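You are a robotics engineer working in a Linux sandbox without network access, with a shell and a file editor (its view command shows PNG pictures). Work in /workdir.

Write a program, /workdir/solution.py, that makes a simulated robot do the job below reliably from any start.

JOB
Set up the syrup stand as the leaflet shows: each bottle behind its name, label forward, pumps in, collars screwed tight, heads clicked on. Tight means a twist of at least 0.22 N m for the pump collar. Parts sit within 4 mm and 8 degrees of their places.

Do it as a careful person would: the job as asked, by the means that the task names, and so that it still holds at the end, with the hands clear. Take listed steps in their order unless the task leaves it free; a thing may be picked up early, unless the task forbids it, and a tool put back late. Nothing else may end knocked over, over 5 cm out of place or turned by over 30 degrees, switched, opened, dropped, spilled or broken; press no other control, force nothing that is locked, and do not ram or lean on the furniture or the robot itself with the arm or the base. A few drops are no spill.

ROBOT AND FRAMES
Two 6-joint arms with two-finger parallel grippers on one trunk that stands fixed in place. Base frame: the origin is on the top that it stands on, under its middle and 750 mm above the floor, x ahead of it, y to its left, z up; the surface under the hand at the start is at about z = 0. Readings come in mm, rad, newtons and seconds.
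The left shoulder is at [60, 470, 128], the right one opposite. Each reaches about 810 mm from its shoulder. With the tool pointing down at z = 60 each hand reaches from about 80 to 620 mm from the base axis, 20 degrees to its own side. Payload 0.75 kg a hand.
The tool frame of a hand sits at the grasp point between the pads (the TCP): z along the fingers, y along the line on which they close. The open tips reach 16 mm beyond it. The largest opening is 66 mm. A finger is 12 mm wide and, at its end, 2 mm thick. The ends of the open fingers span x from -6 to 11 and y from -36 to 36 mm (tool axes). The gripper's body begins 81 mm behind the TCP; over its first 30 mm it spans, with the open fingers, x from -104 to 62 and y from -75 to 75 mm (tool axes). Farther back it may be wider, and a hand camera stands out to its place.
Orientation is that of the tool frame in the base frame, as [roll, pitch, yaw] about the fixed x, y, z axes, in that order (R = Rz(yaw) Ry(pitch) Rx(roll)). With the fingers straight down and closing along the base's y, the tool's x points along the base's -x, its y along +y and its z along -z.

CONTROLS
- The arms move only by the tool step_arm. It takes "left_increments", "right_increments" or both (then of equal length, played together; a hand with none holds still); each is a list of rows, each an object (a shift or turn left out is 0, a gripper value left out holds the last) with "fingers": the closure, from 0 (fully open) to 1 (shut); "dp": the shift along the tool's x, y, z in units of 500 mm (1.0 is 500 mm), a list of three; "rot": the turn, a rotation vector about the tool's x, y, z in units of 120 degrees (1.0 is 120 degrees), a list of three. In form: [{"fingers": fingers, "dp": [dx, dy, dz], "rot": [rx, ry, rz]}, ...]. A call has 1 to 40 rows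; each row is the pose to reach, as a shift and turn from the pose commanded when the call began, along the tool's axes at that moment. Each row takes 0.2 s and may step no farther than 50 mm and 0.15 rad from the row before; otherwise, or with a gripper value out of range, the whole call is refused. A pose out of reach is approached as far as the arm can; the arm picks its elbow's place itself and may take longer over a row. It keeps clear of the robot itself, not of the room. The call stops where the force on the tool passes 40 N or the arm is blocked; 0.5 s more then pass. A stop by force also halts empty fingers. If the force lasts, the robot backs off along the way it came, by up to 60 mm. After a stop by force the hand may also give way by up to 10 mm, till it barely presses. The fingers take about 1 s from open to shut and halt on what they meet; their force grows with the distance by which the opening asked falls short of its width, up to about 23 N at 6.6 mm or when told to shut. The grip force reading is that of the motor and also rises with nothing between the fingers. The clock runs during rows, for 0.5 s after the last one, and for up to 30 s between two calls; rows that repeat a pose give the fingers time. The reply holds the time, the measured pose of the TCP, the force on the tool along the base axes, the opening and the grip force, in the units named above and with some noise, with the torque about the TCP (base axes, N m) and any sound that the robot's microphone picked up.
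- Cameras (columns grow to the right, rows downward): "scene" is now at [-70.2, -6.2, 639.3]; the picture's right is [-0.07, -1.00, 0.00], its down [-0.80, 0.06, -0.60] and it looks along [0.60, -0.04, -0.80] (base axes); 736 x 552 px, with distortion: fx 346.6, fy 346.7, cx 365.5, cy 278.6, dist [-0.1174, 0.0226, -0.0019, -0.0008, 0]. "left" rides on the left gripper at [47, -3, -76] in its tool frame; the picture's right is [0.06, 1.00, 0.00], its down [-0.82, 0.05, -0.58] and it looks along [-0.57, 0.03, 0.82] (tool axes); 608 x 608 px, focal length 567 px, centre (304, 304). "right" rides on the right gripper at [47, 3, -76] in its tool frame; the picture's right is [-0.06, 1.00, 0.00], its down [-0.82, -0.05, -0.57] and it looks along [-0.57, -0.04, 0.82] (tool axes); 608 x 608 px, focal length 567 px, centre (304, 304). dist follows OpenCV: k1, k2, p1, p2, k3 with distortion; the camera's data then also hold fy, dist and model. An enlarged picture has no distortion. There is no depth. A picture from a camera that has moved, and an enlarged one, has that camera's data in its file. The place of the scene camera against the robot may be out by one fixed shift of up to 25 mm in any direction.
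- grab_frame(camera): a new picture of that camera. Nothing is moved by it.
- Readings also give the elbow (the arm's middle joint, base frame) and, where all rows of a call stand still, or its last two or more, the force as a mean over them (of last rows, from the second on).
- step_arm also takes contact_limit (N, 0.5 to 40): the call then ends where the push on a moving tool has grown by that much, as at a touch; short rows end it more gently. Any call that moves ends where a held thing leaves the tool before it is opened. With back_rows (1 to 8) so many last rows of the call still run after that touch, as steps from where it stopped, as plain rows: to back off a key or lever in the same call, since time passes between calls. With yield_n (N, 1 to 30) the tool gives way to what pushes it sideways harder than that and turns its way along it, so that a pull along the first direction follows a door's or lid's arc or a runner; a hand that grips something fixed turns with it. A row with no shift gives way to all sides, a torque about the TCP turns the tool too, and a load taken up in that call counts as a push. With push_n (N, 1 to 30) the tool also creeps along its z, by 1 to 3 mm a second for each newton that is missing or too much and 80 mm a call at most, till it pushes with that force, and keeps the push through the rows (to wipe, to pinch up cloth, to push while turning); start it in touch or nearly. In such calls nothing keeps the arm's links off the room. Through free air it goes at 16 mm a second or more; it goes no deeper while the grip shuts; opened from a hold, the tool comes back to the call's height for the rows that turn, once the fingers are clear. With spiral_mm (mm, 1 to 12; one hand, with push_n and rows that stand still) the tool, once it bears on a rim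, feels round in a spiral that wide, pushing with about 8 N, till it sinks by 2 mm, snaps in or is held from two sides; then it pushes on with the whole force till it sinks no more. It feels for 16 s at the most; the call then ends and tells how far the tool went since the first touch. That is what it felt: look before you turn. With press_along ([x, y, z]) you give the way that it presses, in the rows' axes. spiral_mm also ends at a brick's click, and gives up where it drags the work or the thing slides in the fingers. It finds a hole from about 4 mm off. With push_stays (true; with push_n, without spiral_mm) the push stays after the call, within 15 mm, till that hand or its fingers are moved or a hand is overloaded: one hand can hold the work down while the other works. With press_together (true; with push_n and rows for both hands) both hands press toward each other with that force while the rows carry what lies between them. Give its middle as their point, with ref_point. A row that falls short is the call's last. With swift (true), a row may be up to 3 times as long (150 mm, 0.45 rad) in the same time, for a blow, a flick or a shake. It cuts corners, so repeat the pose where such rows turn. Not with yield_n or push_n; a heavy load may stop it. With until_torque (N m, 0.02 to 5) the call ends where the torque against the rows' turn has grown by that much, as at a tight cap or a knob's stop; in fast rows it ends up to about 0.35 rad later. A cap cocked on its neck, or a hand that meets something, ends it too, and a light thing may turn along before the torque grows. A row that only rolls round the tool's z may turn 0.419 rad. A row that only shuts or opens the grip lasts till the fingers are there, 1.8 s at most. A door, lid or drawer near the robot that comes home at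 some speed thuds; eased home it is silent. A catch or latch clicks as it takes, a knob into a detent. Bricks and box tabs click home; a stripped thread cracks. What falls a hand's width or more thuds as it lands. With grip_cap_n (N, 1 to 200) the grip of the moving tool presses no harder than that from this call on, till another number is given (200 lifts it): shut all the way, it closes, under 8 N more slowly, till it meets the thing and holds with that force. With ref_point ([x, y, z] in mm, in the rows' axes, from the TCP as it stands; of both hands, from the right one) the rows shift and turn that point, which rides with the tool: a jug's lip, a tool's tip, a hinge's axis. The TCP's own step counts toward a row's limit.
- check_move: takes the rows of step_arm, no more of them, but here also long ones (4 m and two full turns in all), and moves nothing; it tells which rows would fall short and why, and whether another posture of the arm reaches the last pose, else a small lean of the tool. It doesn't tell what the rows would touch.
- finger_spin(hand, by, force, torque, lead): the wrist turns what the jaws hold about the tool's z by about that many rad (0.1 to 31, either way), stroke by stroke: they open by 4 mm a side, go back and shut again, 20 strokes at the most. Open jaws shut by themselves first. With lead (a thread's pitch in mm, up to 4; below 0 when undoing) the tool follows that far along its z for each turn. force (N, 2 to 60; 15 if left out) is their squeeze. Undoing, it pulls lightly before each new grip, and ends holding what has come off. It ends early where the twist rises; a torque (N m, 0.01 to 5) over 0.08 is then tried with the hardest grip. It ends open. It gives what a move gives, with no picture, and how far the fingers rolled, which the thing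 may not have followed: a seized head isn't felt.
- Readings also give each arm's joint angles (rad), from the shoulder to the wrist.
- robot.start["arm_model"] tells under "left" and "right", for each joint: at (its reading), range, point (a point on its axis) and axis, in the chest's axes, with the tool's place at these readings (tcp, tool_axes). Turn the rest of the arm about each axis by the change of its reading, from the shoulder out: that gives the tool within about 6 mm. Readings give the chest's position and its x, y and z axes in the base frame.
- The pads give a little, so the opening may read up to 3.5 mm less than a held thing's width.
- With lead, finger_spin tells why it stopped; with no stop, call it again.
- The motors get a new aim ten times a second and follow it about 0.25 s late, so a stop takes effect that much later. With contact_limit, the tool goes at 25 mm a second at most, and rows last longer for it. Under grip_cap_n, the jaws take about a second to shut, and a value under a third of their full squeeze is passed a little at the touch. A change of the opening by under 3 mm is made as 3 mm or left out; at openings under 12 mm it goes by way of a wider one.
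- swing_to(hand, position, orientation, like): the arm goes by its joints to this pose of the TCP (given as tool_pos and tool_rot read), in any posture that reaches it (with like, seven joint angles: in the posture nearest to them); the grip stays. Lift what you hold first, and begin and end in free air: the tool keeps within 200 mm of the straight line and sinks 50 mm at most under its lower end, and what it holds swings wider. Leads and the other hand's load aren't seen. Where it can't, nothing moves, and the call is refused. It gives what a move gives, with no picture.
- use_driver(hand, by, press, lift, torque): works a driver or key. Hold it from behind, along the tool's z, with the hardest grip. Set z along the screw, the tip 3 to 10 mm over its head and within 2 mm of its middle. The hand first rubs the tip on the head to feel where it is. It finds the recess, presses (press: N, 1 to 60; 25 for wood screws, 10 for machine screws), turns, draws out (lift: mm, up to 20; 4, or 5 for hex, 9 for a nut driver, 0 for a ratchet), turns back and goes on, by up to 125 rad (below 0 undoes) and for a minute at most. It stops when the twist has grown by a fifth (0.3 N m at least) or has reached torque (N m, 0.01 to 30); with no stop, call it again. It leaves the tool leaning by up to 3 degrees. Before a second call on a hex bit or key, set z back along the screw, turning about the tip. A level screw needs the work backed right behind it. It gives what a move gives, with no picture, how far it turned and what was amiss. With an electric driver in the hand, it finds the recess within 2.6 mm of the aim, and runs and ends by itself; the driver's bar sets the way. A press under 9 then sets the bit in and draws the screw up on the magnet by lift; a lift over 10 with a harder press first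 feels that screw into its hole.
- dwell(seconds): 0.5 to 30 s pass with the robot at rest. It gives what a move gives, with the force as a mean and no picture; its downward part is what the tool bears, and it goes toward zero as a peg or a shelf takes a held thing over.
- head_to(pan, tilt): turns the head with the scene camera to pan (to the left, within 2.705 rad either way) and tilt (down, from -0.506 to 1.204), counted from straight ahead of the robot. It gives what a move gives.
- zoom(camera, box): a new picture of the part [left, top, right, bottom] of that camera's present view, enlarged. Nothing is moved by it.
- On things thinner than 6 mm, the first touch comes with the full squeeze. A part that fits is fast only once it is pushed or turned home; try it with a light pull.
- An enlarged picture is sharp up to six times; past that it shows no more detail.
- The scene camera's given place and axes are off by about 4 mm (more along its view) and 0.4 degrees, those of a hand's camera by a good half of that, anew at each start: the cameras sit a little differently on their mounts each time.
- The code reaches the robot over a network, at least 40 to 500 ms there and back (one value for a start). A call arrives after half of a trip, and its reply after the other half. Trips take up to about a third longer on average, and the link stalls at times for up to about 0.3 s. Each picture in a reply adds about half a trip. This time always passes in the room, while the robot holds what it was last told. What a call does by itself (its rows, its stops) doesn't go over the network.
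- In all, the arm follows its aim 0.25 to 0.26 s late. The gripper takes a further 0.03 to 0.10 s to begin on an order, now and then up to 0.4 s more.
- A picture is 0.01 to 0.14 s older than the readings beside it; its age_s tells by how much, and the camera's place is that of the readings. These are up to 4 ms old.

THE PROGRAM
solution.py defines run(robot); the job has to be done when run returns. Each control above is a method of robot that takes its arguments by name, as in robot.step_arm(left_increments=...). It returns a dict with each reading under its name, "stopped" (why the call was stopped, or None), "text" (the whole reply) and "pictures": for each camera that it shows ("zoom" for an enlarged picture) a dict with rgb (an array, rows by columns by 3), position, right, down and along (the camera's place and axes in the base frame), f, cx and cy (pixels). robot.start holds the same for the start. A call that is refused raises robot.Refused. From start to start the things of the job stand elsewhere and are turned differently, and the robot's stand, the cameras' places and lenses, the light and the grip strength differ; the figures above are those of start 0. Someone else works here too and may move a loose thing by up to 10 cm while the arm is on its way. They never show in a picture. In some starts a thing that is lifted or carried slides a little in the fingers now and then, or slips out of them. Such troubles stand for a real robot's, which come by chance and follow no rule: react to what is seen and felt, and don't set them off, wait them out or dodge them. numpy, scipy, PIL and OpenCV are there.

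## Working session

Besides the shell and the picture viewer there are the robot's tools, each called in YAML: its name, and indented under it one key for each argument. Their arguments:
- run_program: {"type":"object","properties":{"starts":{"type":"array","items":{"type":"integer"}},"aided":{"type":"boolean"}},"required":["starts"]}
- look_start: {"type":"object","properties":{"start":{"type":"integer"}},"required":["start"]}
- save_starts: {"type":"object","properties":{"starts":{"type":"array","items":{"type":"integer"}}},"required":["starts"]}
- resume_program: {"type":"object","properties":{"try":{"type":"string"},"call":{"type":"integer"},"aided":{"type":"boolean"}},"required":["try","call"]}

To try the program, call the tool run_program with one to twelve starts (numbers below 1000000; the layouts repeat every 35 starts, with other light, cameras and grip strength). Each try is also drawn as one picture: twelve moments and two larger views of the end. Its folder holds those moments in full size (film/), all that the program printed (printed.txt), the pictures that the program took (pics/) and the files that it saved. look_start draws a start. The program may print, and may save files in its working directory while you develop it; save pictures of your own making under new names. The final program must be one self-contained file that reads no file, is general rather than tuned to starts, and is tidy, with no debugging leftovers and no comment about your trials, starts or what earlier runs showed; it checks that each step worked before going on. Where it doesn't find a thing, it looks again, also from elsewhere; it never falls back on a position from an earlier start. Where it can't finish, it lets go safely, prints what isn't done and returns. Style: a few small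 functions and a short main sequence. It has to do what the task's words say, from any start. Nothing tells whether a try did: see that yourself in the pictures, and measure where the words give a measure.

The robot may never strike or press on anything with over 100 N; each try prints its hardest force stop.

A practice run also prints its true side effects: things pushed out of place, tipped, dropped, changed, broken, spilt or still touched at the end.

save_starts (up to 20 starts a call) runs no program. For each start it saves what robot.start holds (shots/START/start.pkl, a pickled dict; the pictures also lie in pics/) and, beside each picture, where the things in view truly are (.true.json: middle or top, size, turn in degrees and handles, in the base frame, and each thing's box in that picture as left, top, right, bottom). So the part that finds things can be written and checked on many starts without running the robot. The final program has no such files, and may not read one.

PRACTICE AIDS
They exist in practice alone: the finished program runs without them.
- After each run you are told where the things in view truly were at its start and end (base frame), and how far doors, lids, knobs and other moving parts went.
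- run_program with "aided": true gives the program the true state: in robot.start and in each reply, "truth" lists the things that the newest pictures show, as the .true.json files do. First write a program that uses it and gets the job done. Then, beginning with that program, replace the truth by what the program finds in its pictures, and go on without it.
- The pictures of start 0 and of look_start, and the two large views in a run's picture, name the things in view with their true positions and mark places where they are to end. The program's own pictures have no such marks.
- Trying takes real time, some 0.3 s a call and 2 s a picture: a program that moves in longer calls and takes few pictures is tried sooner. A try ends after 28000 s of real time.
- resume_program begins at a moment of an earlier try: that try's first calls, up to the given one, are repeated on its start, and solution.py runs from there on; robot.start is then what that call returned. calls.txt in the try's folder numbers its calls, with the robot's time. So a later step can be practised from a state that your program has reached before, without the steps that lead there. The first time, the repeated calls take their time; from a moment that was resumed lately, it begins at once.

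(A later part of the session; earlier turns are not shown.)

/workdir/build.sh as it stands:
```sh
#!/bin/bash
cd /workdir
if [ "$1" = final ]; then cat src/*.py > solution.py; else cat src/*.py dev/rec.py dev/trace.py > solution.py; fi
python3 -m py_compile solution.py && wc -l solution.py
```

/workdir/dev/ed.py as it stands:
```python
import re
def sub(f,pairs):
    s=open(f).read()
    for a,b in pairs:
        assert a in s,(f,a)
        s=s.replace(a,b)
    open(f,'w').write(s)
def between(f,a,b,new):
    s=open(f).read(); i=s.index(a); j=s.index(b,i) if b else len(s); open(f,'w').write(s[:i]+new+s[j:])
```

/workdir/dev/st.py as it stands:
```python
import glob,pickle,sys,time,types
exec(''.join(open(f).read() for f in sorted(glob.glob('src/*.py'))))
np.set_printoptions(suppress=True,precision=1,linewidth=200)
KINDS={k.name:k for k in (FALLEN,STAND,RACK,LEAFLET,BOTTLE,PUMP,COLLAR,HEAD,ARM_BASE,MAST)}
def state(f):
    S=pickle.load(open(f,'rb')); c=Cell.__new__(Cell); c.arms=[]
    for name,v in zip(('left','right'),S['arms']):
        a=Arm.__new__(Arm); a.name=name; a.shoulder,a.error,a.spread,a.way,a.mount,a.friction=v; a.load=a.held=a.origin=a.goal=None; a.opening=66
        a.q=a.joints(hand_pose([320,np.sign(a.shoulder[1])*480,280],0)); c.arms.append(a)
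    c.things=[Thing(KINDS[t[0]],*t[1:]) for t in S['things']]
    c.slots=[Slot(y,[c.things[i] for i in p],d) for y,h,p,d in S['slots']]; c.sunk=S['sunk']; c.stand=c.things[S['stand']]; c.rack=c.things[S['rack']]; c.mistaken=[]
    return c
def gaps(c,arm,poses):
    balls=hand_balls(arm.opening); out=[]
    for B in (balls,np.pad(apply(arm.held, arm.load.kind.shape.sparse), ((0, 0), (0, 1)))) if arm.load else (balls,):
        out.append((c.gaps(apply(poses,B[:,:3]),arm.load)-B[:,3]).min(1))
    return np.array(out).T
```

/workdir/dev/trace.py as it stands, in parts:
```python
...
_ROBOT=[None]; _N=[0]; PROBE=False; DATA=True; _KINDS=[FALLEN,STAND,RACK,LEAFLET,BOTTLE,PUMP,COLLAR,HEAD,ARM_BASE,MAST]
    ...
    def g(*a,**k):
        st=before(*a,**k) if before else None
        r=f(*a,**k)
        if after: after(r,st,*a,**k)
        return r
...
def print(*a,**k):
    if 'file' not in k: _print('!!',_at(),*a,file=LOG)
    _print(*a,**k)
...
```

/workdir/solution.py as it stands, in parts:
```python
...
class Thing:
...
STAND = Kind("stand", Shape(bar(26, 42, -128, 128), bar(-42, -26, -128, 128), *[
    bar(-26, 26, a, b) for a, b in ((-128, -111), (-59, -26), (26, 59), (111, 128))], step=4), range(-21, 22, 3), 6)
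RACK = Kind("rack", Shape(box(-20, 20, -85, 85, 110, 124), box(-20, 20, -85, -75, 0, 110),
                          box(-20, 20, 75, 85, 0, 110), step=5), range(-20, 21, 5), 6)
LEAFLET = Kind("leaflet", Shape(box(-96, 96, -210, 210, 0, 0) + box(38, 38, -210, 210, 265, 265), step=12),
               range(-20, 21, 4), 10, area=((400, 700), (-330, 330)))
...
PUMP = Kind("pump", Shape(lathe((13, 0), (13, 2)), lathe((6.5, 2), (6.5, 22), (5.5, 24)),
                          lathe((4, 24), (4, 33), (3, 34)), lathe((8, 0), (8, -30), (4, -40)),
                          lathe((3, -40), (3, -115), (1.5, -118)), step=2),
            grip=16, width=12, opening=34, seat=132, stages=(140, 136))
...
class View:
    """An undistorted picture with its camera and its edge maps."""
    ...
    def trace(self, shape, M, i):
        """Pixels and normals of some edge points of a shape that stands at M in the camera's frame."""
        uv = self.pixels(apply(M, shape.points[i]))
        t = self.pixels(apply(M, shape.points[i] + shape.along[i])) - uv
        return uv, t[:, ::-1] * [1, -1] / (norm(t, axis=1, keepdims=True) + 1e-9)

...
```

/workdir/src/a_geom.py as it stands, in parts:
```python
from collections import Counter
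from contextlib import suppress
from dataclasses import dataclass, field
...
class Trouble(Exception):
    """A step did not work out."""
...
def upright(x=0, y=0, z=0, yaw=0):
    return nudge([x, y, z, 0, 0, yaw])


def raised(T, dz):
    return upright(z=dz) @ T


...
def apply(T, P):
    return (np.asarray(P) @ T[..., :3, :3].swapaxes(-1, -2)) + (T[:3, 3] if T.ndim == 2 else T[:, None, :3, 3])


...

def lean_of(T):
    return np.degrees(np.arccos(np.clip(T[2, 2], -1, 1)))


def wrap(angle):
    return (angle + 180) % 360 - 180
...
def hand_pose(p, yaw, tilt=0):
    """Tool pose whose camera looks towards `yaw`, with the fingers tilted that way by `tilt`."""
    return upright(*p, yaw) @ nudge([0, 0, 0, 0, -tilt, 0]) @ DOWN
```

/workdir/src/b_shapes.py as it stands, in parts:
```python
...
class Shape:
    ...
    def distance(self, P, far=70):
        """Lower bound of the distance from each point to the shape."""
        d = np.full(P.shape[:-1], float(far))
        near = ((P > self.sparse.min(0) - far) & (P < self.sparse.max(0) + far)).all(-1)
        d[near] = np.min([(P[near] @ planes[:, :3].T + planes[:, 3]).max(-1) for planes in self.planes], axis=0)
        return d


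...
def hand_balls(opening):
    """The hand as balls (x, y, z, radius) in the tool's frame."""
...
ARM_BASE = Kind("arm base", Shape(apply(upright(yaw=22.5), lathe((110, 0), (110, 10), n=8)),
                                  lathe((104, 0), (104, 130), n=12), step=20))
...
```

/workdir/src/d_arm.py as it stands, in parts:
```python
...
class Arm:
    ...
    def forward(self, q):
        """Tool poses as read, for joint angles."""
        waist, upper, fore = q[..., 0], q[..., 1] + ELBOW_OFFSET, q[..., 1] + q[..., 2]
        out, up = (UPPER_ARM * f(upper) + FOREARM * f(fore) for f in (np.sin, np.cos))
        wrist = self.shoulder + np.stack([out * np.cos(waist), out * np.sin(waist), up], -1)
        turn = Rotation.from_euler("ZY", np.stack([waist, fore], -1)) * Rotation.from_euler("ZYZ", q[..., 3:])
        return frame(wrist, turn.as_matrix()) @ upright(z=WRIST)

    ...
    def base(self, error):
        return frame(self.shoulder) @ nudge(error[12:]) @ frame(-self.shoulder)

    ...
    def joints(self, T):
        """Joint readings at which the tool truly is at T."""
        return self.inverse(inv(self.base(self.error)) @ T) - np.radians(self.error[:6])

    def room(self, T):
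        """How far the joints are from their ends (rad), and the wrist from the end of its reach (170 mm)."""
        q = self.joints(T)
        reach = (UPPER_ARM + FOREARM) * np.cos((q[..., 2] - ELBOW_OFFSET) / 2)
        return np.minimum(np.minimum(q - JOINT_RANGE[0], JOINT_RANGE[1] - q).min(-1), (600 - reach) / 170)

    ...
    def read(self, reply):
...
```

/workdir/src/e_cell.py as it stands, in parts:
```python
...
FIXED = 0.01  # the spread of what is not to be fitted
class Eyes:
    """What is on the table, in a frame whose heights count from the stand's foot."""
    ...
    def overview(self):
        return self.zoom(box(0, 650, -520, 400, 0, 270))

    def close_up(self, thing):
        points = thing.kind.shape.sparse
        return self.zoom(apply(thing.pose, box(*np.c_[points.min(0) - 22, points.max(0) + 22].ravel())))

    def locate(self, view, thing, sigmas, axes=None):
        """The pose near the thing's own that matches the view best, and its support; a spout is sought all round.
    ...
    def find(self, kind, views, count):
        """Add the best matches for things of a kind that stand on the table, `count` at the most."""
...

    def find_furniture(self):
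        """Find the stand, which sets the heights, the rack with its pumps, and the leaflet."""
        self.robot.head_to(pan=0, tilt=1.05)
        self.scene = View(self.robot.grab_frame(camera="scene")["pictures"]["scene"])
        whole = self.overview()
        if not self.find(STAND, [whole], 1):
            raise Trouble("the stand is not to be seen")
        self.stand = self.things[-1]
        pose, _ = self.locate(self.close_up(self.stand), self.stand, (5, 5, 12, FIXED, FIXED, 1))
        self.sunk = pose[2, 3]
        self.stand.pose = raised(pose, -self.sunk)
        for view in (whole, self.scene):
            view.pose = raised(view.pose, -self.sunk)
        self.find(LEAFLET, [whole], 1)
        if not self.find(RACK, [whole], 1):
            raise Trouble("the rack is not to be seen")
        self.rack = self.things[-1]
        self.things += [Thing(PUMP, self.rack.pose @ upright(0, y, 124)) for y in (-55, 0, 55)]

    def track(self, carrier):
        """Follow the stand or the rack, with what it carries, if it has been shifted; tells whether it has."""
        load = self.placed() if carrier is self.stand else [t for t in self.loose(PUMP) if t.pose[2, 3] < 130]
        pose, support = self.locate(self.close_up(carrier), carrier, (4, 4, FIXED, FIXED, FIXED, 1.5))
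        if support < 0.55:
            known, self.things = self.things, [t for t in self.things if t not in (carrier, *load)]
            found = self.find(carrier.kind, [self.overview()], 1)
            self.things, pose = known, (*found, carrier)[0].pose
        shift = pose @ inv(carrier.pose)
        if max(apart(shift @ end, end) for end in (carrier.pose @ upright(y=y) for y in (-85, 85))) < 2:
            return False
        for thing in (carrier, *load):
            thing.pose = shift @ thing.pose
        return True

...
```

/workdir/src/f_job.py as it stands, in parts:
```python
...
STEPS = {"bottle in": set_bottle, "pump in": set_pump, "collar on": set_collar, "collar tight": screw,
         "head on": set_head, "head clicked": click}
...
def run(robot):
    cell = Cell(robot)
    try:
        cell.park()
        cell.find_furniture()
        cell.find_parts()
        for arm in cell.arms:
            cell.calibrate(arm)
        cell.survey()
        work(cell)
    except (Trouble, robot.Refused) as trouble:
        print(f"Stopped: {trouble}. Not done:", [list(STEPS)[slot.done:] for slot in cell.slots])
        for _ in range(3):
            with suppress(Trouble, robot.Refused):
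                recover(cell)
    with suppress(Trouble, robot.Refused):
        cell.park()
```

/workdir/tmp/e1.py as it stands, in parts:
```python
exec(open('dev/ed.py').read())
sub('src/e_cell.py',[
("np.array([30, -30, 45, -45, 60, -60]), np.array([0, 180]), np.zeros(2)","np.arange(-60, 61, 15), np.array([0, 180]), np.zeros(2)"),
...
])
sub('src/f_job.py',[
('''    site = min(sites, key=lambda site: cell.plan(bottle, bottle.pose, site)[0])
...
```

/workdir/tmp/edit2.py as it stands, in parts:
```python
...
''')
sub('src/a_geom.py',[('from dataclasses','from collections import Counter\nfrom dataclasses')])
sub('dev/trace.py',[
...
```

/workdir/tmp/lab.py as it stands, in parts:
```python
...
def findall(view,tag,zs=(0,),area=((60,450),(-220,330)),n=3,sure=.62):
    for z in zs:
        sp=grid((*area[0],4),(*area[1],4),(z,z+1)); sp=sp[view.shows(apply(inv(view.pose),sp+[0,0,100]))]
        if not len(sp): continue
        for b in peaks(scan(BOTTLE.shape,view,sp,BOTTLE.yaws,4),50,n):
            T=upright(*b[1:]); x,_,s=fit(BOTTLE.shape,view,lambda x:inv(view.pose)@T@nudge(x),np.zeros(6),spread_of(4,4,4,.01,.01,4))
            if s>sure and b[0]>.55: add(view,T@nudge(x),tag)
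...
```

```bash
cd /workdir && cat > tmp/body.py <<'EOF'
exec(open('dev/st.py').read())
c=state('runs/041_start235/state0580.pkl'); arm=c.arms[1]; print(arm.error)
B=hand_balls(56); Tb=arm.base(arm.error)@upright(*arm.shoulder[:2])
for p,yaw,tilt in (((191.7,-414,21+17),54,-10),((195.7,-408.8,65),54,-10),((151,-356,21+26),8,-10),((153.4,-354.9,65),8,-10),((191,-416,21),17,-10),((143,-353,21),109,-30)):
    T=hand_pose(p,yaw,tilt); P=apply(T,B[:,:3]); g=ARM_BASE.shape.distance(apply(inv(Tb),P))-B[:,3]; i=np.argsort(g)[:2]
    R=arm.forward(arm.joints(T)); P2=apply(R,B[:,:3])-[*arm.shoulder[:2],0]; g2=ARM_BASE.shape.distance(P2)-B[:,3]; j=np.argsort(g2)[:2]
    print(p,g[i],B[i].tolist(),g2[j],P2[j].tolist(),np.degrees(arm.joints(T)),round(arm.room(T),2))
EOF
python3 tmp/body.py; grep -h -B4 -A2 "meet the robot" runs/033_start155/log.txt runs/035_start186/log.txt runs/036_start200/log.txt | grep -v "sight\|gauge" | cut -c1-210; grep -n "robot's body" -r runs/041_start235/calls.txt | head -3
```

```text
[ -0.5   0.1  -0.1  -0.   -2.7  -0.5  -2.9   1.3  -0.8   0.1  -0.    0.  -20.7  -0.3  -0.3  -0.2  -0.3  -0. ]
(191.7, -414, 38) [17.9 21.5] [[48.0, 0.0, -84.0, 18.0], [12.0, 58.0, -88.0, 20.0]] [12.6 17.2] [[127.90189785866428, 29.174289203967646, 131.83884277470003], [102.23379518134539, 92.50537039931783, 129.32435285135995]] [ 26.5 -17.6 148.8  -5.2  60.5 -24.5] 0.45
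(195.7, -408.8, 65) [23.2 28.1] [[48.0, 0.0, -84.0, 18.0], [12.0, 58.0, -88.0, 20.0]] [17.9 23.8] [[131.96485721485004, 34.32978494019187, 158.8219863119417], [106.29404595419672, 97.65981999723891, 156.30879931270982]] [ 27.3 -20.7 144.9  -4.7  67.6 -24.5] 0.52
(151, -356, 47) [13.4 15.2] [[12.0, -58.0, -88.0, 20.0], [14.0, -47.0, -58.0, 13.0]] [8.1 8.8] [[118.15360958314395, 55.5845622354052, 138.39094619051014], [108.25289136516619, 64.70110732670054, 109.34160223291646]] [ 39.6 -20.  148.5   6.3  63.   28. ] 0.46
(153.4, -354.9, 65) [16.1 17.7] [[12.0, -58.0, -88.0, 20.0], [14.0, -47.0, -58.0, 13.0]] [10.7 11.3] [[120.63930715585408, 56.62988183987642, 156.38273153539365], [110.74264369841629, 65.73928935370242, 127.32976701957762]] [ 39.4 -22.3 146.1   6.   67.7  28.4] 0.5
(191, -416, 21) [ 9.4 30. ] [[48.0, 0.0, -84.0, 18.0], [0.0, 0.0, -135.0, 40.0]] [ 4.2 30. ] [[114.95753364992748, 44.82620124727231, 115.24626817472709], [181.13651747086212, 65.09025047049442, 203.0796923907242]] [ 19.7 -13.6 149.7   0.8  56.7   2.1] 0.44
(143, -353, 21) [12.7 14.6] [[12.0, 41.5, -34.0, 9.5], [14.0, 47.0, -58.0, 13.0]] [6.8 9.3] [[59.2859005049985, 104.97064314233631, 61.432681657077886], [66.3294897751573, 98.79018714018673, 42.82650489239038]] [ 71.9  -4.  146.1 -19.6  66.3 -24.4] 0.5
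     #92 t250 settle 0 [-0.1 -0.5  0.6]
     #100 t261 creep 8  off [ 0.2 -0.   3.9] z/F 13.9/2 12.1/3 11.4/-2 7.5/2 4.2/3 4.1/8 4.0/12 3.9/2 lat 0.7 0.4 0.3 0.2 0.2
      [104 step_arm t=266] right hand out of reach, approached as far as the arm can: row 1 (row 1: the arm would meet the robot's body; short by 5.0 mm and 0.0 rad)  
    #105 t266 read_faces S o024_bottle (133.7 148.8 0.3 yaw 16 lean 0.0) moved [-0.5 -0.1  0.2] [-0.  -0.  -0.6] sup 0.68 ERR [-1.  -1.1  0.3] yaw -179 TILT 0
   faces {180: 1.0}
--
== #555 t996 head on 0
   #555 t996 PICK head (72.7 -325.5 -0.2 yaw -69 lean 0.0) cost 38
   #557 t1007 travel right (67.9 -317.5 65.1 yaw 121 tilt 10)
      [561 step_arm t=1012] right hand out of reach, approached as far as the arm can: row 2 (row 2: the arm would meet the robot's body; short by 8.0 mm and 0.0 rad)  
      [562 step_arm t=1014] right hand out of reach, approached as far as the arm can: row 2 (row 2: the arm would meet the robot's body; short by 8.0 mm and 0.0 rad)  
     #562 t1014 creep 3  off [-2.2  4.5 19.4] z/F 19.6/5 19.5/2 19.4/2 lat 5.5 5.2 5.0
!! #562 t1014 Trying again: the fingers met something on their way to a head.
--
== #568 t1110 head on 0
   #568 t1110 PICK head (195.8 -430.8 -0.4 yaw -114 lean 0.0) cost 16
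   #570 t1120 travel right (201.1 -423.1 64.9 yaw 56 tilt 10)
      [574 step_arm t=1126] right hand out of reach, approached as far as the arm can: row 2 (row 2: the arm would meet the robot's body; short by 5.0 mm and 0.0 rad)  
      [575 step_arm t=1127] right hand out of reach, approached as far as the arm can: row 1 (row 1: the arm would meet the robot's body; short by 3.0 mm and 0.0 rad)  
     #575 t1127 creep 3  off [ 1.5  1.9 15.3] z/F 18.7/3 15.4/4 15.3/4 lat 3.9 2.6 2.4
!! #575 t1127 Trying again: the fingers met something on their way to a head.
--
== #581 t1136 head on 0
   #581 t1136 PICK head (149.5 -370.7 -0.1 yaw 169 lean 0.0) cost 23
   #583 t1147 travel right (158.7 -369.2 65.3 yaw 9 tilt 10)
      [586 step_arm t=1151] right hand out of reach, approached as far as the arm can: row 1 (row 1: the arm would meet the robot's body; short by 3.0 mm and 0.0 rad)  
      [587 step_arm t=1153] right hand out of reach, approached as far as the arm can: row 1 (row 1: the arm would meet the robot's body; short by 4.0 mm and 0.0 rad)  
      [588 step_arm t=1154] right hand out of reach, approached as far as the arm can: row 1 (row 1: the arm would meet the robot's body; short by 3.0 mm and 0.0 rad)  
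     #588 t1154 creep 3  off [ 4.7  3.1 24.6] z/F 25.0/4 24.7/3 24.6/3 lat 6.0 5.8 5.7
!! #588 t1154 Trying again: the fingers met something on their way to a head.
```

```bash
cd /workdir && python3 - <<'EOF'
import ast,glob,re,collections
s=''.join(open(f).read() for f in sorted(glob.glob('src/*.py')))
t=ast.parse(s); names=collections.Counter(re.findall(r'[A-Za-z_]\w*',s))
for n in ast.walk(t):
    if isinstance(n,(ast.FunctionDef,ast.ClassDef)) and names[n.name]<2: print('unused',n.name)
    if isinstance(n,ast.Name) and isinstance(n.ctx,ast.Store) and names[n.id]<2: print('unused var',n.id)
    if isinstance(n,ast.alias) and names[n.asname or n.name]<2: print('unused import',n.name)
    if isinstance(n,ast.FunctionDef) and n.end_lineno-n.lineno>21: print('long',n.name,n.end_lineno-n.lineno)
EOF
grep -n "lean_of" dev/*.py tmp/*.py | head -5; grep -n "find_furniture" -r dev tmp | head; sed -n 1,200p dev/trace.py | cut -c1-220 | head -70
```

```text
unused lean_of
unused run
dev/e10.py:16:        x,cov,sup=fit(COLLAR,[v],lambda x:[inv(v.pose)@C@nudge(x)],np.zeros(6),spread_of([1.5,1.5,3,2,2,.01])); C=C@nudge(x); log('collar',C[:3,3],lean_of(C),sup); return upright(*C[:3,3])
dev/plan_test.py:27:    OUT.append('%s%.0f t%.0f g%.0f%s %s'%(arm.name[0].upper(),cost,lean_of(G@DOWN),gap,'' if np.allclose(G,H) else ' skew',a)); return arm
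dev/trace.py:5:def _p(T): return '(%.1f %.1f %.1f yaw %.0f lean %.1f)'%(*T[:3,3],yaw_of(T),lean_of(T))
dev/trace.py:6:def _t(T): return '(%.1f %.1f %.1f yaw %.0f tilt %.0f)'%(*T[:3,3],yaw_of(T@DOWN),lean_of(T@DOWN))
dev/trace.py:43:_wrap(Eyes,'find_furniture',_off)
dev/trace.py:47:_wrap(Eyes,'find_furniture',lambda r,st,c:log('stand',_p(c.stand.pose),'sunk',c.sunk))
tmp/edit2.py:78:        cell.find_furniture()


import traceback
_ROBOT=[None]; _N=[0]; PROBE=False; DATA=True; _KINDS=[FALLEN,STAND,RACK,LEAFLET,BOTTLE,PUMP,COLLAR,HEAD,ARM_BASE,MAST]
def _p(T): return '(%.1f %.1f %.1f yaw %.0f lean %.1f)'%(*T[:3,3],yaw_of(T),lean_of(T))
def _t(T): return '(%.1f %.1f %.1f yaw %.0f tilt %.0f)'%(*T[:3,3],yaw_of(T@DOWN),lean_of(T@DOWN))
def _at(): return '#%d t%.0f'%(_ROBOT[0].n,_ROBOT[0].clock)
def _wrap(owner,name,after=None,before=None):
    f=owner[name] if isinstance(owner,dict) else getattr(owner,name)
    def g(*a,**k):
        st=before(*a,**k) if before else None
        r=f(*a,**k)
        if after: after(r,st,*a,**k)
        return r
    if isinstance(owner,dict): owner[name]=g
    else: setattr(owner,name,g)
def _true(thing,pose):
    tr=_ROBOT[0].truth
    if not tr or _OFF[0] is None: return None
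    if isinstance(tr,dict): tr=tr.get('things',[])
    n={'fallen bottle':'syrup','bottle':'syrup','pump':'dip pump','collar':'collar','head':'pump head','stand':'syrup stand','rack':'rack'}.get(thing.kind.name,'?')
    c=apply(pose,{'fallen bottle':(-4,0,24.4),'bottle':(0,0,66),'pump':(0,0,-42),'collar':(0,0,9.5),'head':(16.5,0,10)}.get(thing.kind.name,(0,0,17)))-_OFF[0]
    tr=[t for t in tr if t['name'].endswith(n) and 'centre' in t]
    if not tr: return None
    t=min(tr,key=lambda t:norm(t['centre']-c))
    return dict(t,err=(c-t['centre']),dyaw=wrap(yaw_of(pose)-t['yaw']+90),off=_OFF[0])
_OFF=[None]
def _loc(r,st,cell,view,thing,sig,*a):
    fr=sys._getframe(2); names=[]
    while fr and len(names)<4:
        if fr.f_code.co_name not in ('g','<genexpr>','refit'): names.append(fr.f_code.co_name)
        fr=fr.f_back
    who=names[0]
    if who in ('find','find_parts'): return
    D=inv(thing.pose)@r[0]; scene=view.pose[2,3]>500; t=_true(thing,r[0])
    _N[0]+=1; tag='o%03d_%s'%(_N[0],thing.kind.name)
    if DATA: pickle.dump(dict(png=cv2.imencode('.png',view.rgb)[1] if getattr(view,'tag',None) is None else None,same=getattr(view,'tag',None),f=view.f,centre=view.centre,cam=view.pose,fingers=[T for _,T in view.fingers]
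    if getattr(view,'tag',None) is None: view.tag=tag
    log('   ',_at(),who,'S' if scene else 'H',tag,_p(r[0]),'moved',(r[0]-thing.pose)[:3,3].round(1),np.degrees(rotvec(D)).round(1),'sup %.2f'%r[1],t and 'ERR %s yaw %.0f TILT %s'%(t['err'].round(1),t['dyaw'] if len(thing
_wrap(Eyes,'locate',_loc)
def _off(r,st,c):
    y=min((-30,-80,-130),key=lambda y:abs(y-c.stand.pose[1,3])); _OFF[0]=np.r_[c.stand.pose[:2,3]-(263,y),0]; log('OFF',_OFF[0])
_wrap(Eyes,'find_furniture',_off)
_wrap(Eyes,'track',lambda r,st,c,t:r and log('   SHIFTED',t.kind.name,_p(t.pose)))
_wrap(Eyes,'find',lambda r,st,c,kind,*a:log(_at(),'FOUND',kind.name,[(_p(t.pose),round(float(t.quality),2),round(t.hue)) for t in r]))
_wrap(Eyes,'read_faces',lambda r,st,c,v,b:log('   faces',{k:round(float(x),2) for k,x in b.faces.items()}))
_wrap(Eyes,'find_furniture',lambda r,st,c:log('stand',_p(c.stand.pose),'sunk',c.sunk))
_wrap(Eyes,'read_plate',lambda r,st,c,v,s:log('   plate',s.y,r))
_wrap(Cell,'travel',lambda r,st,c,arm,T:log('  ',_at(),'travel',arm.name,_t(T)))
_wrap(Cell,'halfway',lambda r,st,c,t,g:log('   halfway',r[0],r[1] is not None and _p(r[1])))
_wrap(Cell,'calibrate',lambda r,st,c,arm:log('CAL',arm.name,arm.error))
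_G=globals()
_wrap(_G,'fit',lambda r,st,shape,view,f,x0,*a,**k:len(x0)==18 and log('    cal sup %.2f'%r[2],r[0][:6],r[0][12:15]))
_wrap(_G,'pick',lambda arm,st,c,t,g:log('  ',_at(),'PICKED',t.kind.name,arm.name,'open',arm.opening,'grip pt',apply(arm.held,[0,0,t.kind.grip]).round(1)),lambda c,t,g:log('  ',_at(),'PICK',t.kind.name,_p(t.pose),'cost %.
_B=[]
_wrap(Arm,'play',lambda r,st,arm,*a,**k:_B.append((arm.tool()[:3,3],arm.bears)))
_wrap(Arm,'creep',lambda r,st,arm,T,*a:log('    ',_at(),'creep',len(_B),'SNAP' if r else '','off',(arm.tool()-T)[:3,3].round(1),'z/F',' '.join('%.1f/%.0f'%(p[2]-T[2,3],b) for p,b in _B[-9:]),'lat',' '.join('%.1f'%norm((p
_wrap(Arm,'settle',lambda r,st,arm,T,*a:log('    ',_at(),'settle',_ROBOT[0].n-st,(arm.tool()-T)[:3,3].round(1)),lambda *a:_ROBOT[0].n)
_wrap(Arm,'roll',lambda r,st,arm,by,**k:log('    ',_at(),'roll %.2f/%.2f twist %.2f z %.1f'%(arm.q[5]-st,by,arm.twist,arm.tool()[2,3])),lambda arm,*a,**k:arm.q[5])
def _state(c):
    ix=c.things.index
    return dict(arms=[(a.shoulder,a.error,a.spread,a.way,a.mount,a.friction) for a in c.arms],things=[(t.kind.name,t.pose,t.quality,t.hue,t.faces) for t in c.things],
        slots=[(s.y,0,[ix(t) for t in s.parts],s.done) for s in c.slots],sunk=c.sunk,stand=ix(c.stand),rack=ix(c.rack),off=_OFF[0],scene=(c.scene.f,c.scene.centre,c.scene.pose,c.scene.rgb.shape))
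def _step(k):
    def before(c,slot):
        log('==',_at(),k,slot.y); pickle.dump(_state(c),open('state%04d.pkl'%_ROBOT[0].n,'wb'))
    def after(r,st,c,slot):
        if PROBE: c.locate(c.close_up(slot.parts[-1]),slot.parts[-1],(2,2,3,FIXED,FIXED,6))
    _wrap(STEPS,k,after,before)
for _k in STEPS: _step(_k)
```

```bash
cd /workdir && cat > tmp/e2.py <<'EOF'
exec(open('dev/ed.py').read())
LEAN='''def lean_of(T):
    return np.degrees(np.arccos(np.clip(T[2, 2], -1, 1)))


'''
sub('src/a_geom.py',[(LEAN,''),("from collections import Counter\n",'''"""Set up the syrup stand: bottles behind their names, pumps in, collars screwed tight, heads clicked on.

Things are found by laying the outlines of their shapes on the edges in the pictures. Each arm's readings are
corrected from views of the stand; every part is then lined up by eye and put home by feel.
"""
from collections import Counter
''')])
for f in ('dev/trace.py',): 
    s=open(f).read(); open(f,'w').write(s.replace("import traceback\n","import traceback\n"+LEAN,1))
s=open('dev/st.py').read(); open('dev/st.py','w').write(s+LEAN)
between('src/e_cell.py','    def find_furniture(self):','    def track(self, carrier):','''    def find_stand(self, view):
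        """Find the stand and count the heights from its foot; tells whether it is there."""
        for self.stand in self.find(STAND, [view], 1):
            pose, _ = self.locate(self.close_up(self.stand), self.stand, (5, 5, 12, FIXED, FIXED, 1))
            self.sunk = pose[2, 3]
            self.stand.pose, view.pose, self.scene.pose = raised(np.array([pose, view.pose, self.scene.pose]), -self.sunk)
            return True
        return False

    def find_furniture(self):
        """Find the stand, the leaflet and the rack with its pumps, if need be with the head turned otherwise."""
        for pan, tilt in ((0, 1.05), (-0.25, 0.95), (0.1, 1.2)):
            self.robot.head_to(pan=pan, tilt=tilt)
            self.scene = View(self.robot.grab_frame(camera="scene")["pictures"]["scene"])
            self.things, self.sunk = [], 0
            if self.find_stand(whole := self.overview()):
                self.find(LEAFLET, [whole], 1)
                if self.find(RACK, [whole], 1):
                    self.rack = self.things[-1]
                    self.things += [Thing(PUMP, self.rack.pose @ upright(0, y, 124)) for y in (-55, 0, 55)]
                    return
        raise Trouble("the stand and the rack are not both to be seen")

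''')
sub('src/e_cell.py',[('''        for self.stand in self.find(STAND, [view], 1):
            pose, _ = self.locate(self.close_up(self.stand), self.stand, (5, 5, 12, FIXED, FIXED, 1))
            self.sunk = pose[2, 3]
            self.stand.pose, view.pose, self.scene.pose = raised(np.array([pose, view.pose, self.scene.pose]), -self.sunk)
            return True
        return False
''','''        if not self.find(STAND, [view], 1):
            return False
        self.stand = self.things[-1]
        self.stand.pose, _ = self.locate(self.close_up(self.stand), self.stand, (5, 5, 12, FIXED, FIXED, 1))
        self.sunk = self.stand.pose[2, 3]
        for posed in (self.stand, self.scene, view):
            posed.pose = raised(posed.pose, -self.sunk)
        return True
''')])
sub('src/f_job.py',[('''    except (Trouble, robot.Refused) as trouble:
        print(f"Stopped''','''    except Exception as trouble:
        print(f"Stopped''')])
EOF
python3 tmp/e2.py; sed -n '/def find_stand/,/def track/p' src/e_cell.py; awk 'length>120{print FILENAME": "$0}' src/*.py
./build.sh; cat >> solution.py <<'EOF'
_skip=[0]
_fs=Eyes.find_stand
def _fs2(self,view):
    r=_fs(self,view); _skip[0]+=1
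    return r and _skip[0]>1+(_ROBOT[0].start['left_tool_pos'][0]*10%2>=1)
Eyes.find_stand=_fs2
for _k in list(STEPS)[1:]: del STEPS[_k]
EOF
```

```text
    def find_stand(self, view):
        """Find the stand and count the heights from its foot; tells whether it is there."""
        if not self.find(STAND, [view], 1):
            return False
        self.stand = self.things[-1]
        self.stand.pose, _ = self.locate(self.close_up(self.stand), self.stand, (5, 5, 12, FIXED, FIXED, 1))
        self.sunk = self.stand.pose[2, 3]
        for posed in (self.stand, self.scene, view):
            posed.pose = raised(posed.pose, -self.sunk)
        return True

    def find_furniture(self):
        """Find the stand, the leaflet and the rack with its pumps, if need be with the head turned otherwise."""
        for pan, tilt in ((0, 1.05), (-0.25, 0.95), (0.1, 1.2)):
            self.robot.head_to(pan=pan, tilt=tilt)
            self.scene = View(self.robot.grab_frame(camera="scene")["pictures"]["scene"])
            self.things, self.sunk = [], 0
            if self.find_stand(whole := self.overview()):
                self.find(LEAFLET, [whole], 1)
                if self.find(RACK, [whole], 1):
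                    self.rack = self.things[-1]
                    self.things += [Thing(PUMP, self.rack.pose @ upright(0, y, 124)) for y in (-55, 0, 55)]
                    return
        raise Trouble("the stand and the rack are not both to be seen")

    def track(self, carrier):
1473 solution.py
```

run_program:
  starts: [226,227,229,230]
  aided: true

```text
start 226: the program ran to its end; ended at 427 s after 195 calls; force stops 0; side effects: none; picture: runs/042_start226/film.png
truly, at the start (base frame, mm): vanilla syrup middle [255.0, 253.0, 66.0], turned -101.0 degrees; dip pump middle [383.0, -205.0, 82.0], turned -90.0 degrees; cherry syrup middle [411.0, 127.0, 66.0], turned 71.0 degrees; dip pump middle [383.0, -260.0, 82.0], turned -90.0 degrees; mint syrup middle [100.0, 114.0, 66.0], turned -81.0 degrees; dip pump middle [383.0, -315.0, 82.0], turned -90.0 degrees; pump collar middle [109.0, -228.0, 10.0], turned -121.0 degrees; pump head middle [245.0, -208.0, 10.0], turned 4.0 degrees; pump collar middle [183.0, -201.0, 10.0], turned -127.0 degrees; pump head middle [183.0, -336.0, 10.0], turned -15.0 degrees; pump collar middle [353.0, -106.0, 10.0], turned -106.0 degrees; pump head middle [276.0, -355.0, 10.0], turned -33.0 degrees; crank middle [391.0, 451.0, 19.0], turned -93.0 degrees; domed thumb nut middle [333.0, 520.0, 10.0], turned -90.0 degrees; thumb nut middle [263.0, 520.0, 9.0], turned -90.0 degrees; grounds drawer middle [248.0, 409.0, 21.0], turned -86.0 degrees
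truly, at the end (base frame, mm): vanilla syrup middle [264.0, 54.0, 76.0], turned -90.0 degrees; dip pump middle [383.0, -205.0, 82.0], turned -90.0 degrees; cherry syrup middle [263.0, -30.0, 76.0], turned -90.0 degrees; dip pump middle [383.0, -260.0, 82.0], turned -90.0 degrees; mint syrup middle [263.0, -114.0, 76.0], turned -90.0 degrees; dip pump middle [383.0, -315.0, 82.0], turned -90.0 degrees; pump collar middle [109.0, -228.0, 10.0], turned -121.0 degrees; pump head middle [245.0, -208.0, 10.0], turned 4.0 degrees; pump collar middle [183.0, -201.0, 10.0], turned -127.0 degrees; pump head middle [183.0, -336.0, 10.0], turned -15.0 degrees; pump collar middle [353.0, -106.0, 10.0], turned -106.0 degrees; pump head middle [276.0, -355.0, 10.0], turned -33.0 degrees; domed thumb nut middle [333.0, 520.0, 10.0], turned -90.0 degrees; thumb nut middle [263.0, 520.0, 9.0], turned -90.0 degrees; crank middle [391.0, 451.0, 19.0], turned -93.0 degrees; grounds drawer middle [248.0, 409.0, 21.0], turned -86.0 degrees

start 227: the program ran to its end; ended at 396 s after 216 calls; force stops 0; side effects: none; picture: runs/042_start227/film.png
truly, at the start (base frame, mm): vanilla syrup middle [294.0, 149.0, 66.0], turned -84.0 degrees; dip pump middle [383.0, -255.0, 82.0], turned -90.0 degrees; cherry syrup middle [397.0, -6.0, 66.0], turned -122.0 degrees; dip pump middle [383.0, -310.0, 82.0], turned -90.0 degrees; mint syrup middle [169.0, 123.0, 66.0], turned -166.0 degrees; dip pump middle [383.0, -365.0, 82.0], turned -90.0 degrees; pump collar middle [164.0, -156.0, 10.0], turned -53.0 degrees; pump head middle [212.0, -265.0, 10.0], turned -22.0 degrees; pump collar middle [141.0, -284.0, 10.0], turned -104.0 degrees; pump head middle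 [178.0, -375.0, 10.0], turned -20.0 degrees; pump collar middle [290.0, -287.0, 10.0], turned -80.0 degrees; pump head middle [311.0, -374.0, 10.0], turned 7.0 degrees; crank middle [391.0, 401.0, 19.0], turned -93.0 degrees; domed thumb nut middle [333.0, 470.0, 10.0], turned -90.0 degrees; mill case middle [313.0, 610.0, 53.0], turned -90.0 degrees; mill leaflet middle [567.0, 610.0, 133.0], turned -90.0 degrees
truly, at the end (base frame, mm): vanilla syrup middle [263.0, 5.0, 76.0], turned -90.0 degrees; dip pump middle [383.0, -255.0, 82.0], turned -90.0 degrees; cherry syrup middle [264.0, -79.0, 76.0], turned -90.0 degrees; dip pump middle [383.0, -310.0, 82.0], turned -90.0 degrees; mint syrup middle [262.0, -164.0, 76.0], turned -91.0 degrees; dip pump middle [383.0, -365.0, 82.0], turned -90.0 degrees; pump collar middle [164.0, -156.0, 10.0], turned -53.0 degrees; pump head middle [212.0, -265.0, 10.0], turned -22.0 degrees; pump collar middle [141.0, -284.0, 10.0], turned -104.0 degrees; pump head middle [178.0, -375.0, 10.0], turned -20.0 degrees; pump collar middle [290.0, -287.0, 10.0], turned -80.0 degrees; pump head middle [311.0, -374.0, 10.0], turned 7.0 degrees; mill case middle [313.0, 610.0, 53.0], turned -90.0 degrees; domed thumb nut middle [333.0, 470.0, 10.0], turned -90.0 degrees; thumb nut middle [263.0, 470.0, 9.0], turned -90.0 degrees; crank middle [391.0, 401.0, 19.0], turned -93.0 degrees
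Trying again: a bottle has slipped from the fingers.

start 229: the program ran to its end; ended at 366 s after 187 calls; force stops 0; side effects: none; picture: runs/042_start229/film.png
truly, at the start (base frame, mm): vanilla syrup middle [380.0, 189.0, 66.0], turned -21.0 degrees; dip pump middle [383.0, -255.0, 82.0], turned -90.0 degrees; cherry syrup middle [387.0, 69.0, 66.0], turned -66.0 degrees; dip pump middle [383.0, -310.0, 82.0], turned -90.0 degrees; mint syrup middle [133.0, 30.0, 66.0], turned -125.0 degrees; dip pump middle [383.0, -365.0, 82.0], turned -90.0 degrees; pump collar middle [97.0, -231.0, 10.0], turned -54.0 degrees; pump head middle [183.0, -350.0, 10.0], turned 5.0 degrees; pump collar middle [171.0, -198.0, 10.0], turned -97.0 degrees; pump head middle [129.0, -325.0, 10.0], turned 2.0 degrees; pump collar middle [352.0, -175.0, 10.0], turned -61.0 degrees; pump head middle [283.0, -359.0, 10.0], turned 81.0 degrees; mill case middle [313.0, 610.0, 53.0], turned -90.0 degrees; thumb nut middle [263.0, 470.0, 9.0], turned -90.0 degrees; domed thumb nut middle [333.0, 470.0, 10.0], turned -90.0 degrees; thumb nut middle [198.0, 470.0, 9.0], turned -90.0 degrees
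truly, at the end (base frame, mm): vanilla syrup middle [263.0, 5.0, 76.0], turned -90.0 degrees; dip pump middle [383.0, -255.0, 82.0], turned -90.0 degrees; cherry syrup middle [263.0, -81.0, 76.0], turned -90.0 degrees; dip pump middle [383.0, -310.0, 82.0], turned -90.0 degrees; mint syrup middle [262.0, -165.0, 76.0], turned -90.0 degrees; dip pump middle [383.0, -365.0, 82.0], turned -90.0 degrees; pump collar middle [97.0, -231.0, 10.0], turned -54.0 degrees; pump head middle [183.0, -350.0, 10.0], turned 5.0 degrees; pump collar middle [171.0, -198.0, 10.0], turned -97.0 degrees; pump head middle [129.0, -325.0, 10.0], turned 2.0 degrees; pump collar middle [352.0, -175.0, 10.0], turned -61.0 degrees; pump head middle [283.0, -359.0, 10.0], turned 81.0 degrees; mill case middle [313.0, 610.0, 53.0], turned -90.0 degrees; domed thumb nut middle [333.0, 470.0, 10.0], turned -90.0 degrees; thumb nut middle [263.0, 470.0, 9.0], turned -90.0 degrees; crank middle [391.0, 401.0, 19.0], turned -93.0 degrees

start 230: the program ran to its end; ended at 384 s after 190 calls; force stops 0; side effects: none; picture: runs/042_start230/film.png
truly, at the start (base frame, mm): vanilla syrup middle [258.0, 182.0, 66.0], turned -80.0 degrees; dip pump middle [383.0, -255.0, 82.0], turned -90.0 degrees; cherry syrup middle [382.0, -6.0, 66.0], turned -126.0 degrees; dip pump middle [383.0, -310.0, 82.0], turned -90.0 degrees; mint syrup middle [152.0, 57.0, 66.0], turned -117.0 degrees; dip pump middle [383.0, -365.0, 82.0], turned -90.0 degrees; pump collar middle [113.0, -188.0, 10.0], turned 55.0 degrees; pump head middle [122.0, -342.0, 10.0], turned 16.0 degrees; pump collar middle [357.0, -180.0, 10.0], turned -88.0 degrees; pump head middle [242.0, -378.0,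 10.0], turned 28.0 degrees; pump collar middle [418.0, -146.0, 10.0], turned 67.0 degrees; pump head middle [240.0, -292.0, 10.0], turned -27.0 degrees; mill case middle [313.0, 610.0, 53.0], turned -90.0 degrees; thumb nut middle [263.0, 470.0, 9.0], turned -90.0 degrees; domed thumb nut middle [333.0, 470.0, 10.0], turned -90.0 degrees; thumb nut middle [198.0, 470.0, 9.0], turned -90.0 degrees
truly, at the end (base frame, mm): vanilla syrup middle [263.0, 5.0, 76.0], turned -90.0 degrees; dip pump middle [383.0, -255.0, 82.0], turned -90.0 degrees; cherry syrup middle [262.0, -80.0, 76.0], turned -90.0 degrees; dip pump middle [383.0, -310.0, 82.0], turned -90.0 degrees; mint syrup middle [262.0, -164.0, 76.0], turned -90.0 degrees; dip pump middle [383.0, -365.0, 82.0], turned -90.0 degrees; pump collar middle [113.0, -188.0, 10.0], turned 55.0 degrees; pump head middle [122.0, -342.0, 10.0], turned 16.0 degrees; pump collar middle [357.0, -180.0, 10.0], turned -88.0 degrees; pump head middle [242.0, -378.0, 10.0], turned 28.0 degrees; pump collar middle [418.0, -146.0, 10.0], turned 67.0 degrees; pump head middle [240.0, -292.0, 10.0], turned -27.0 degrees; mill case middle [313.0, 610.0, 53.0], turned -90.0 degrees; domed thumb nut middle [333.0, 470.0, 10.0], turned -90.0 degrees; thumb nut middle [263.0, 470.0, 9.0], turned -90.0 degrees; crank middle [391.0, 401.0, 19.0], turned -93.0 degrees
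```

```bash
cd /workdir && for s in 226 227 229 230; do echo $s; grep -h "FOUND\|^stand" runs/042_start$s/log.txt | head -9 | cut -c1-200; done; grep -B12 -A8 slipped runs/042_start227/log.txt | cut -c1-180 | grep -v "gauge S"
```

```text
226
#5 t7 FOUND stand [('(262.7 -34.2 -1.7 yaw 0 lean 0.0)', 0.89, 0)]
#9 t22 FOUND stand [('(263.9 -37.2 -1.3 yaw 0 lean 0.0)', 0.89, 0)]
#13 t36 FOUND stand [('(260.3 -33.4 -2.2 yaw -0 lean 0.0)', 0.89, 0)]
#14 t36 FOUND leaflet [('(587.7 -45.1 0.9 yaw -1 lean 0.0)', 0.8, 0)]
#14 t36 FOUND rack [('(383.9 -264.1 -0.6 yaw -0 lean 0.0)', 0.86, 0)]
stand (264.1 -33.8 0.0 yaw -0 lean 0.0) sunk -8.42
#16 t36 FOUND bottle [('(412.2 122.8 -0.4 yaw 73 lean 0.0)', 0.84, 1), ('(100.8 109.6 -0.0 yaw 10 lean 0.0)', 0.82, 120), ('(256.2 249.3 -0.6 yaw 80 lean 0.0)', 0.8, 35)]
#16 t36 FOUND collar [('(353.9 -109.9 0.1 yaw -0 lean 0.0)', 0.92, 0), ('(109.7 -231.1 -0.1 yaw 0 lean 0.0)', 0.89, 0), ('(184.0 -204.0 0.2 yaw -0 lean 0.0)', 0.87, 0)]
#16 t36 FOUND head [('(187.8 -323.9 -0.1 yaw -108 lean 0.0)', 0.83, 0), ('(245.1 -195.0 -0.2 yaw -89 lean 0.0)', 0.83, 0), ('(285.2 -344.5 0.0 yaw -125 lean 0.0)', 0.83, 0)]
227
#5 t6 FOUND stand [('(263.8 -94.2 0.8 yaw 0 lean 0.0)', 0.88, 0)]
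#9 t21 FOUND stand [('(263.2 -95.6 0.6 yaw 0 lean 0.0)', 0.89, 0)]
#13 t36 FOUND stand [('(263.9 -93.8 0.6 yaw 0 lean 0.0)', 0.88, 0)]
#14 t36 FOUND leaflet [('(579.3 -25.8 -0.0 yaw -0 lean 0.0)', 0.79, 0)]
#14 t36 FOUND rack [('(385.0 -323.6 -0.7 yaw 0 lean 0.0)', 0.81, 0)]
stand (263.7 -93.6 0.0 yaw 0 lean 0.0) sunk 1.19
#16 t36 FOUND bottle [('(396.8 -19.3 -0.4 yaw 61 lean 0.0)', 0.83, 357), ('(169.0 109.5 -0.5 yaw 16 lean 0.0)', 0.83, 128), ('(293.8 135.3 -0.1 yaw 7 lean 0.0)', 0.79, 40)]
#16 t36 FOUND collar [('(292.0 -301.6 -0.3 yaw 0 lean 0.0)', 0.86, 0), ('(142.4 -298.2 -0.2 yaw -0 lean 0.0)', 0.85, 0), ('(164.7 -168.8 0.5 yaw 0 lean 0.0)', 0.83, 0)]
#16 t36 FOUND head [('(220.5 -263.2 -0.2 yaw -114 lean 0.0)', 0.81, 0), ('(184.9 -373.7 -0.3 yaw -112 lean 0.0)', 0.79, 0), ('(309.6 -371.5 0.2 yaw -84 lean 0.0)', 0.78, 0)]
229
#4 t4 FOUND stand [('(253.3 -88.0 -0.4 yaw -0 lean 0.0)', 0.87, 0)]
#8 t19 FOUND stand [('(254.1 -87.0 -0.1 yaw -0 lean 0.0)', 0.88, 0)]
#9 t19 FOUND leaflet [('(574.1 -20.9 -0.4 yaw 3 lean 0.0)', 0.78, 0)]
#9 t19 FOUND rack [('(374.4 -317.8 -0.7 yaw -0 lean 0.0)', 0.83, 0)]
stand (255.4 -87.3 0.0 yaw -0 lean 0.0) sunk -2.87
#11 t19 FOUND bottle [('(381.1 61.3 -0.4 yaw 23 lean 0.0)', 0.86, 5), ('(374.5 181.2 -0.4 yaw 70 lean 0.0)', 0.8, 37), ('(125.8 22.4 -0.2 yaw 55 lean 0.0)', 0.8, 121)]
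#11 t19 FOUND collar [('(343.9 -183.0 -0.1 yaw 0 lean 0.0)', 0.88, 0), ('(88.2 -237.9 -0.2 yaw 0 lean 0.0)', 0.86, 0), ('(162.7 -204.8 -0.4 yaw -0 lean 0.0)', 0.83, 0)]
#11 t19 FOUND head [('(172.1 -339.6 -0.4 yaw -89 lean 0.0)', 0.81, 0), ('(256.6 -362.3 0.3 yaw -8 lean 0.0)', 0.77, 0), ('(119.5 -314.5 0.0 yaw -91 lean 0.0)', 0.77, 0)]
230
#4 t6 FOUND stand [('(254.1 -88.2 -0.6 yaw -0 lean 0.0)', 0.86, 0)]
#8 t21 FOUND stand [('(255.2 -89.5 -1.2 yaw -0 lean 0.0)', 0.85, 0)]
#12 t36 FOUND stand [('(253.5 -88.3 -1.2 yaw -0 lean 0.0)', 0.85, 0)]
#13 t36 FOUND leaflet [('(569.4 -109.8 -0.1 yaw 6 lean 0.0)', 0.63, 0)]
#13 t36 FOUND rack [('(375.3 -319.4 -0.6 yaw -0 lean 0.0)', 0.84, 0)]
stand (255.7 -88.9 0.0 yaw -0 lean 0.0) sunk -4.92
#15 t36 FOUND bottle [('(145.0 48.2 -0.5 yaw 63 lean 0.0)', 0.81, 128), ('(374.6 -15.1 -0.4 yaw 54 lean 0.0)', 0.79, 355), ('(250.7 172.5 0.0 yaw 11 lean 0.0)', 0.78, 37)]
#15 t36 FOUND collar [('(348.8 -189.4 0.4 yaw 0 lean 0.0)', 0.9, 0), ('(105.5 -196.7 -0.1 yaw 0 lean 0.0)', 0.83, 0), ('(409.5 -155.2 0.3 yaw -0 lean 0.0)', 0.8, 0)]
#15 t36 FOUND head [('(240.2 -284.9 0.1 yaw -119 lean 0.0)', 0.83, 0), ('(109.1 -333.7 -0.3 yaw -75 lean 0.0)', 0.82, 0), ('(225.7 -372.2 0.3 yaw -62 lean 0.0)', 0.81, 0)]
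== #100 t244 bottle in 0
   plate 0 1.71
   plate 85 39.04
    #102 t244 read_faces S o032_bottle (395.6 -19.2 0.0 yaw 60 lean 0.0) moved [-1.2  0.1  0.4] [-0.   0.  -0.7] sup 0.75 ERR [-2.1  0.4  0. ] yaw -88 TILT 0
   faces {90: 1.0, 180: 0.0}
   #102 t244 PICK bottle (396.8 -19.3 -0.4 yaw 151 lean 0.0) cost 23
   #104 t256 travel right (387.8 -35.6 171.7 yaw 61 tilt 20)
    #105 t256 sight H o033_bottle (395.9 -20.5 -0.4 yaw 149 lean 0.0) moved [-0.9 -1.2  0. ] [-0.   0.  -2.4] sup 0.74 ERR [-1.8 -0.9 -0.4] yaw 1 TILT 0
     #109 t262 creep 3  off [-1.6  1.4  0.1] z/F 12.6/3 6.5/3 0.1/-1 lat 6.4 4.1 2.2
    #110 t262 sight H o034_bottle (395.9 -20.2 -1.0 yaw 148 lean 0.0) moved [-0.   0.4 -0.6] [-0.  -0.  -0.1] sup 0.68 ERR [-1.8 -0.6 -1. ] yaw 0 TILT 0
     #112 t264 settle 2 [-0.5 -0.7 -0.6]
      [114 step_arm t=268] stopped in row 7 (right hand): the held thing left the tool  
!! #114 t268 Trying again: a bottle has slipped from the fingers.
    #118 t277 track S o035_stand (263.7 -93.6 -0.0 yaw 0 lean 0.0) moved [-0. -0. -0.] [-0. -0.  0.] sup 0.93 
    #119 t277 track S o036_rack (385.0 -324.3 -0.7 yaw 0 lean 0.0) moved [ 0.1 -0.7 -0. ] [-0.  -0.   0.1] sup 0.78 
== #121 t277 bottle in 85
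   plate 0 2.54
   plate 85 38.67
    #123 t277 read_faces S o037_bottle (293.9 135.5 -0.8 yaw 5 lean 0.0) moved [ 0.1  0.2 -0.7] [-0.  -0.  -1.6] sup 0.58 ERR [-0.8  0.1 -0.8] yaw 179 TILT 0
   faces {180: 1.0}
   #123 t277 PICK bottle (293.8 135.3 -0.1 yaw -173 lean 0.0) cost 8
```

```bash
cd /workdir && cp -r src old/src_042 && ./build.sh final && grep -n "truth\|pickle\|open(\|log(" solution.py | grep -v "np.log"; md5sum solution.py; ls runs | grep -o "start[0-9]*" | sed s/start// | sort -n | uniq | tail -5
```

```text
1350 solution.py
9b8feba80cc07be10bffd44bc39e55f0  solution.py
249
251
253
255
257
```

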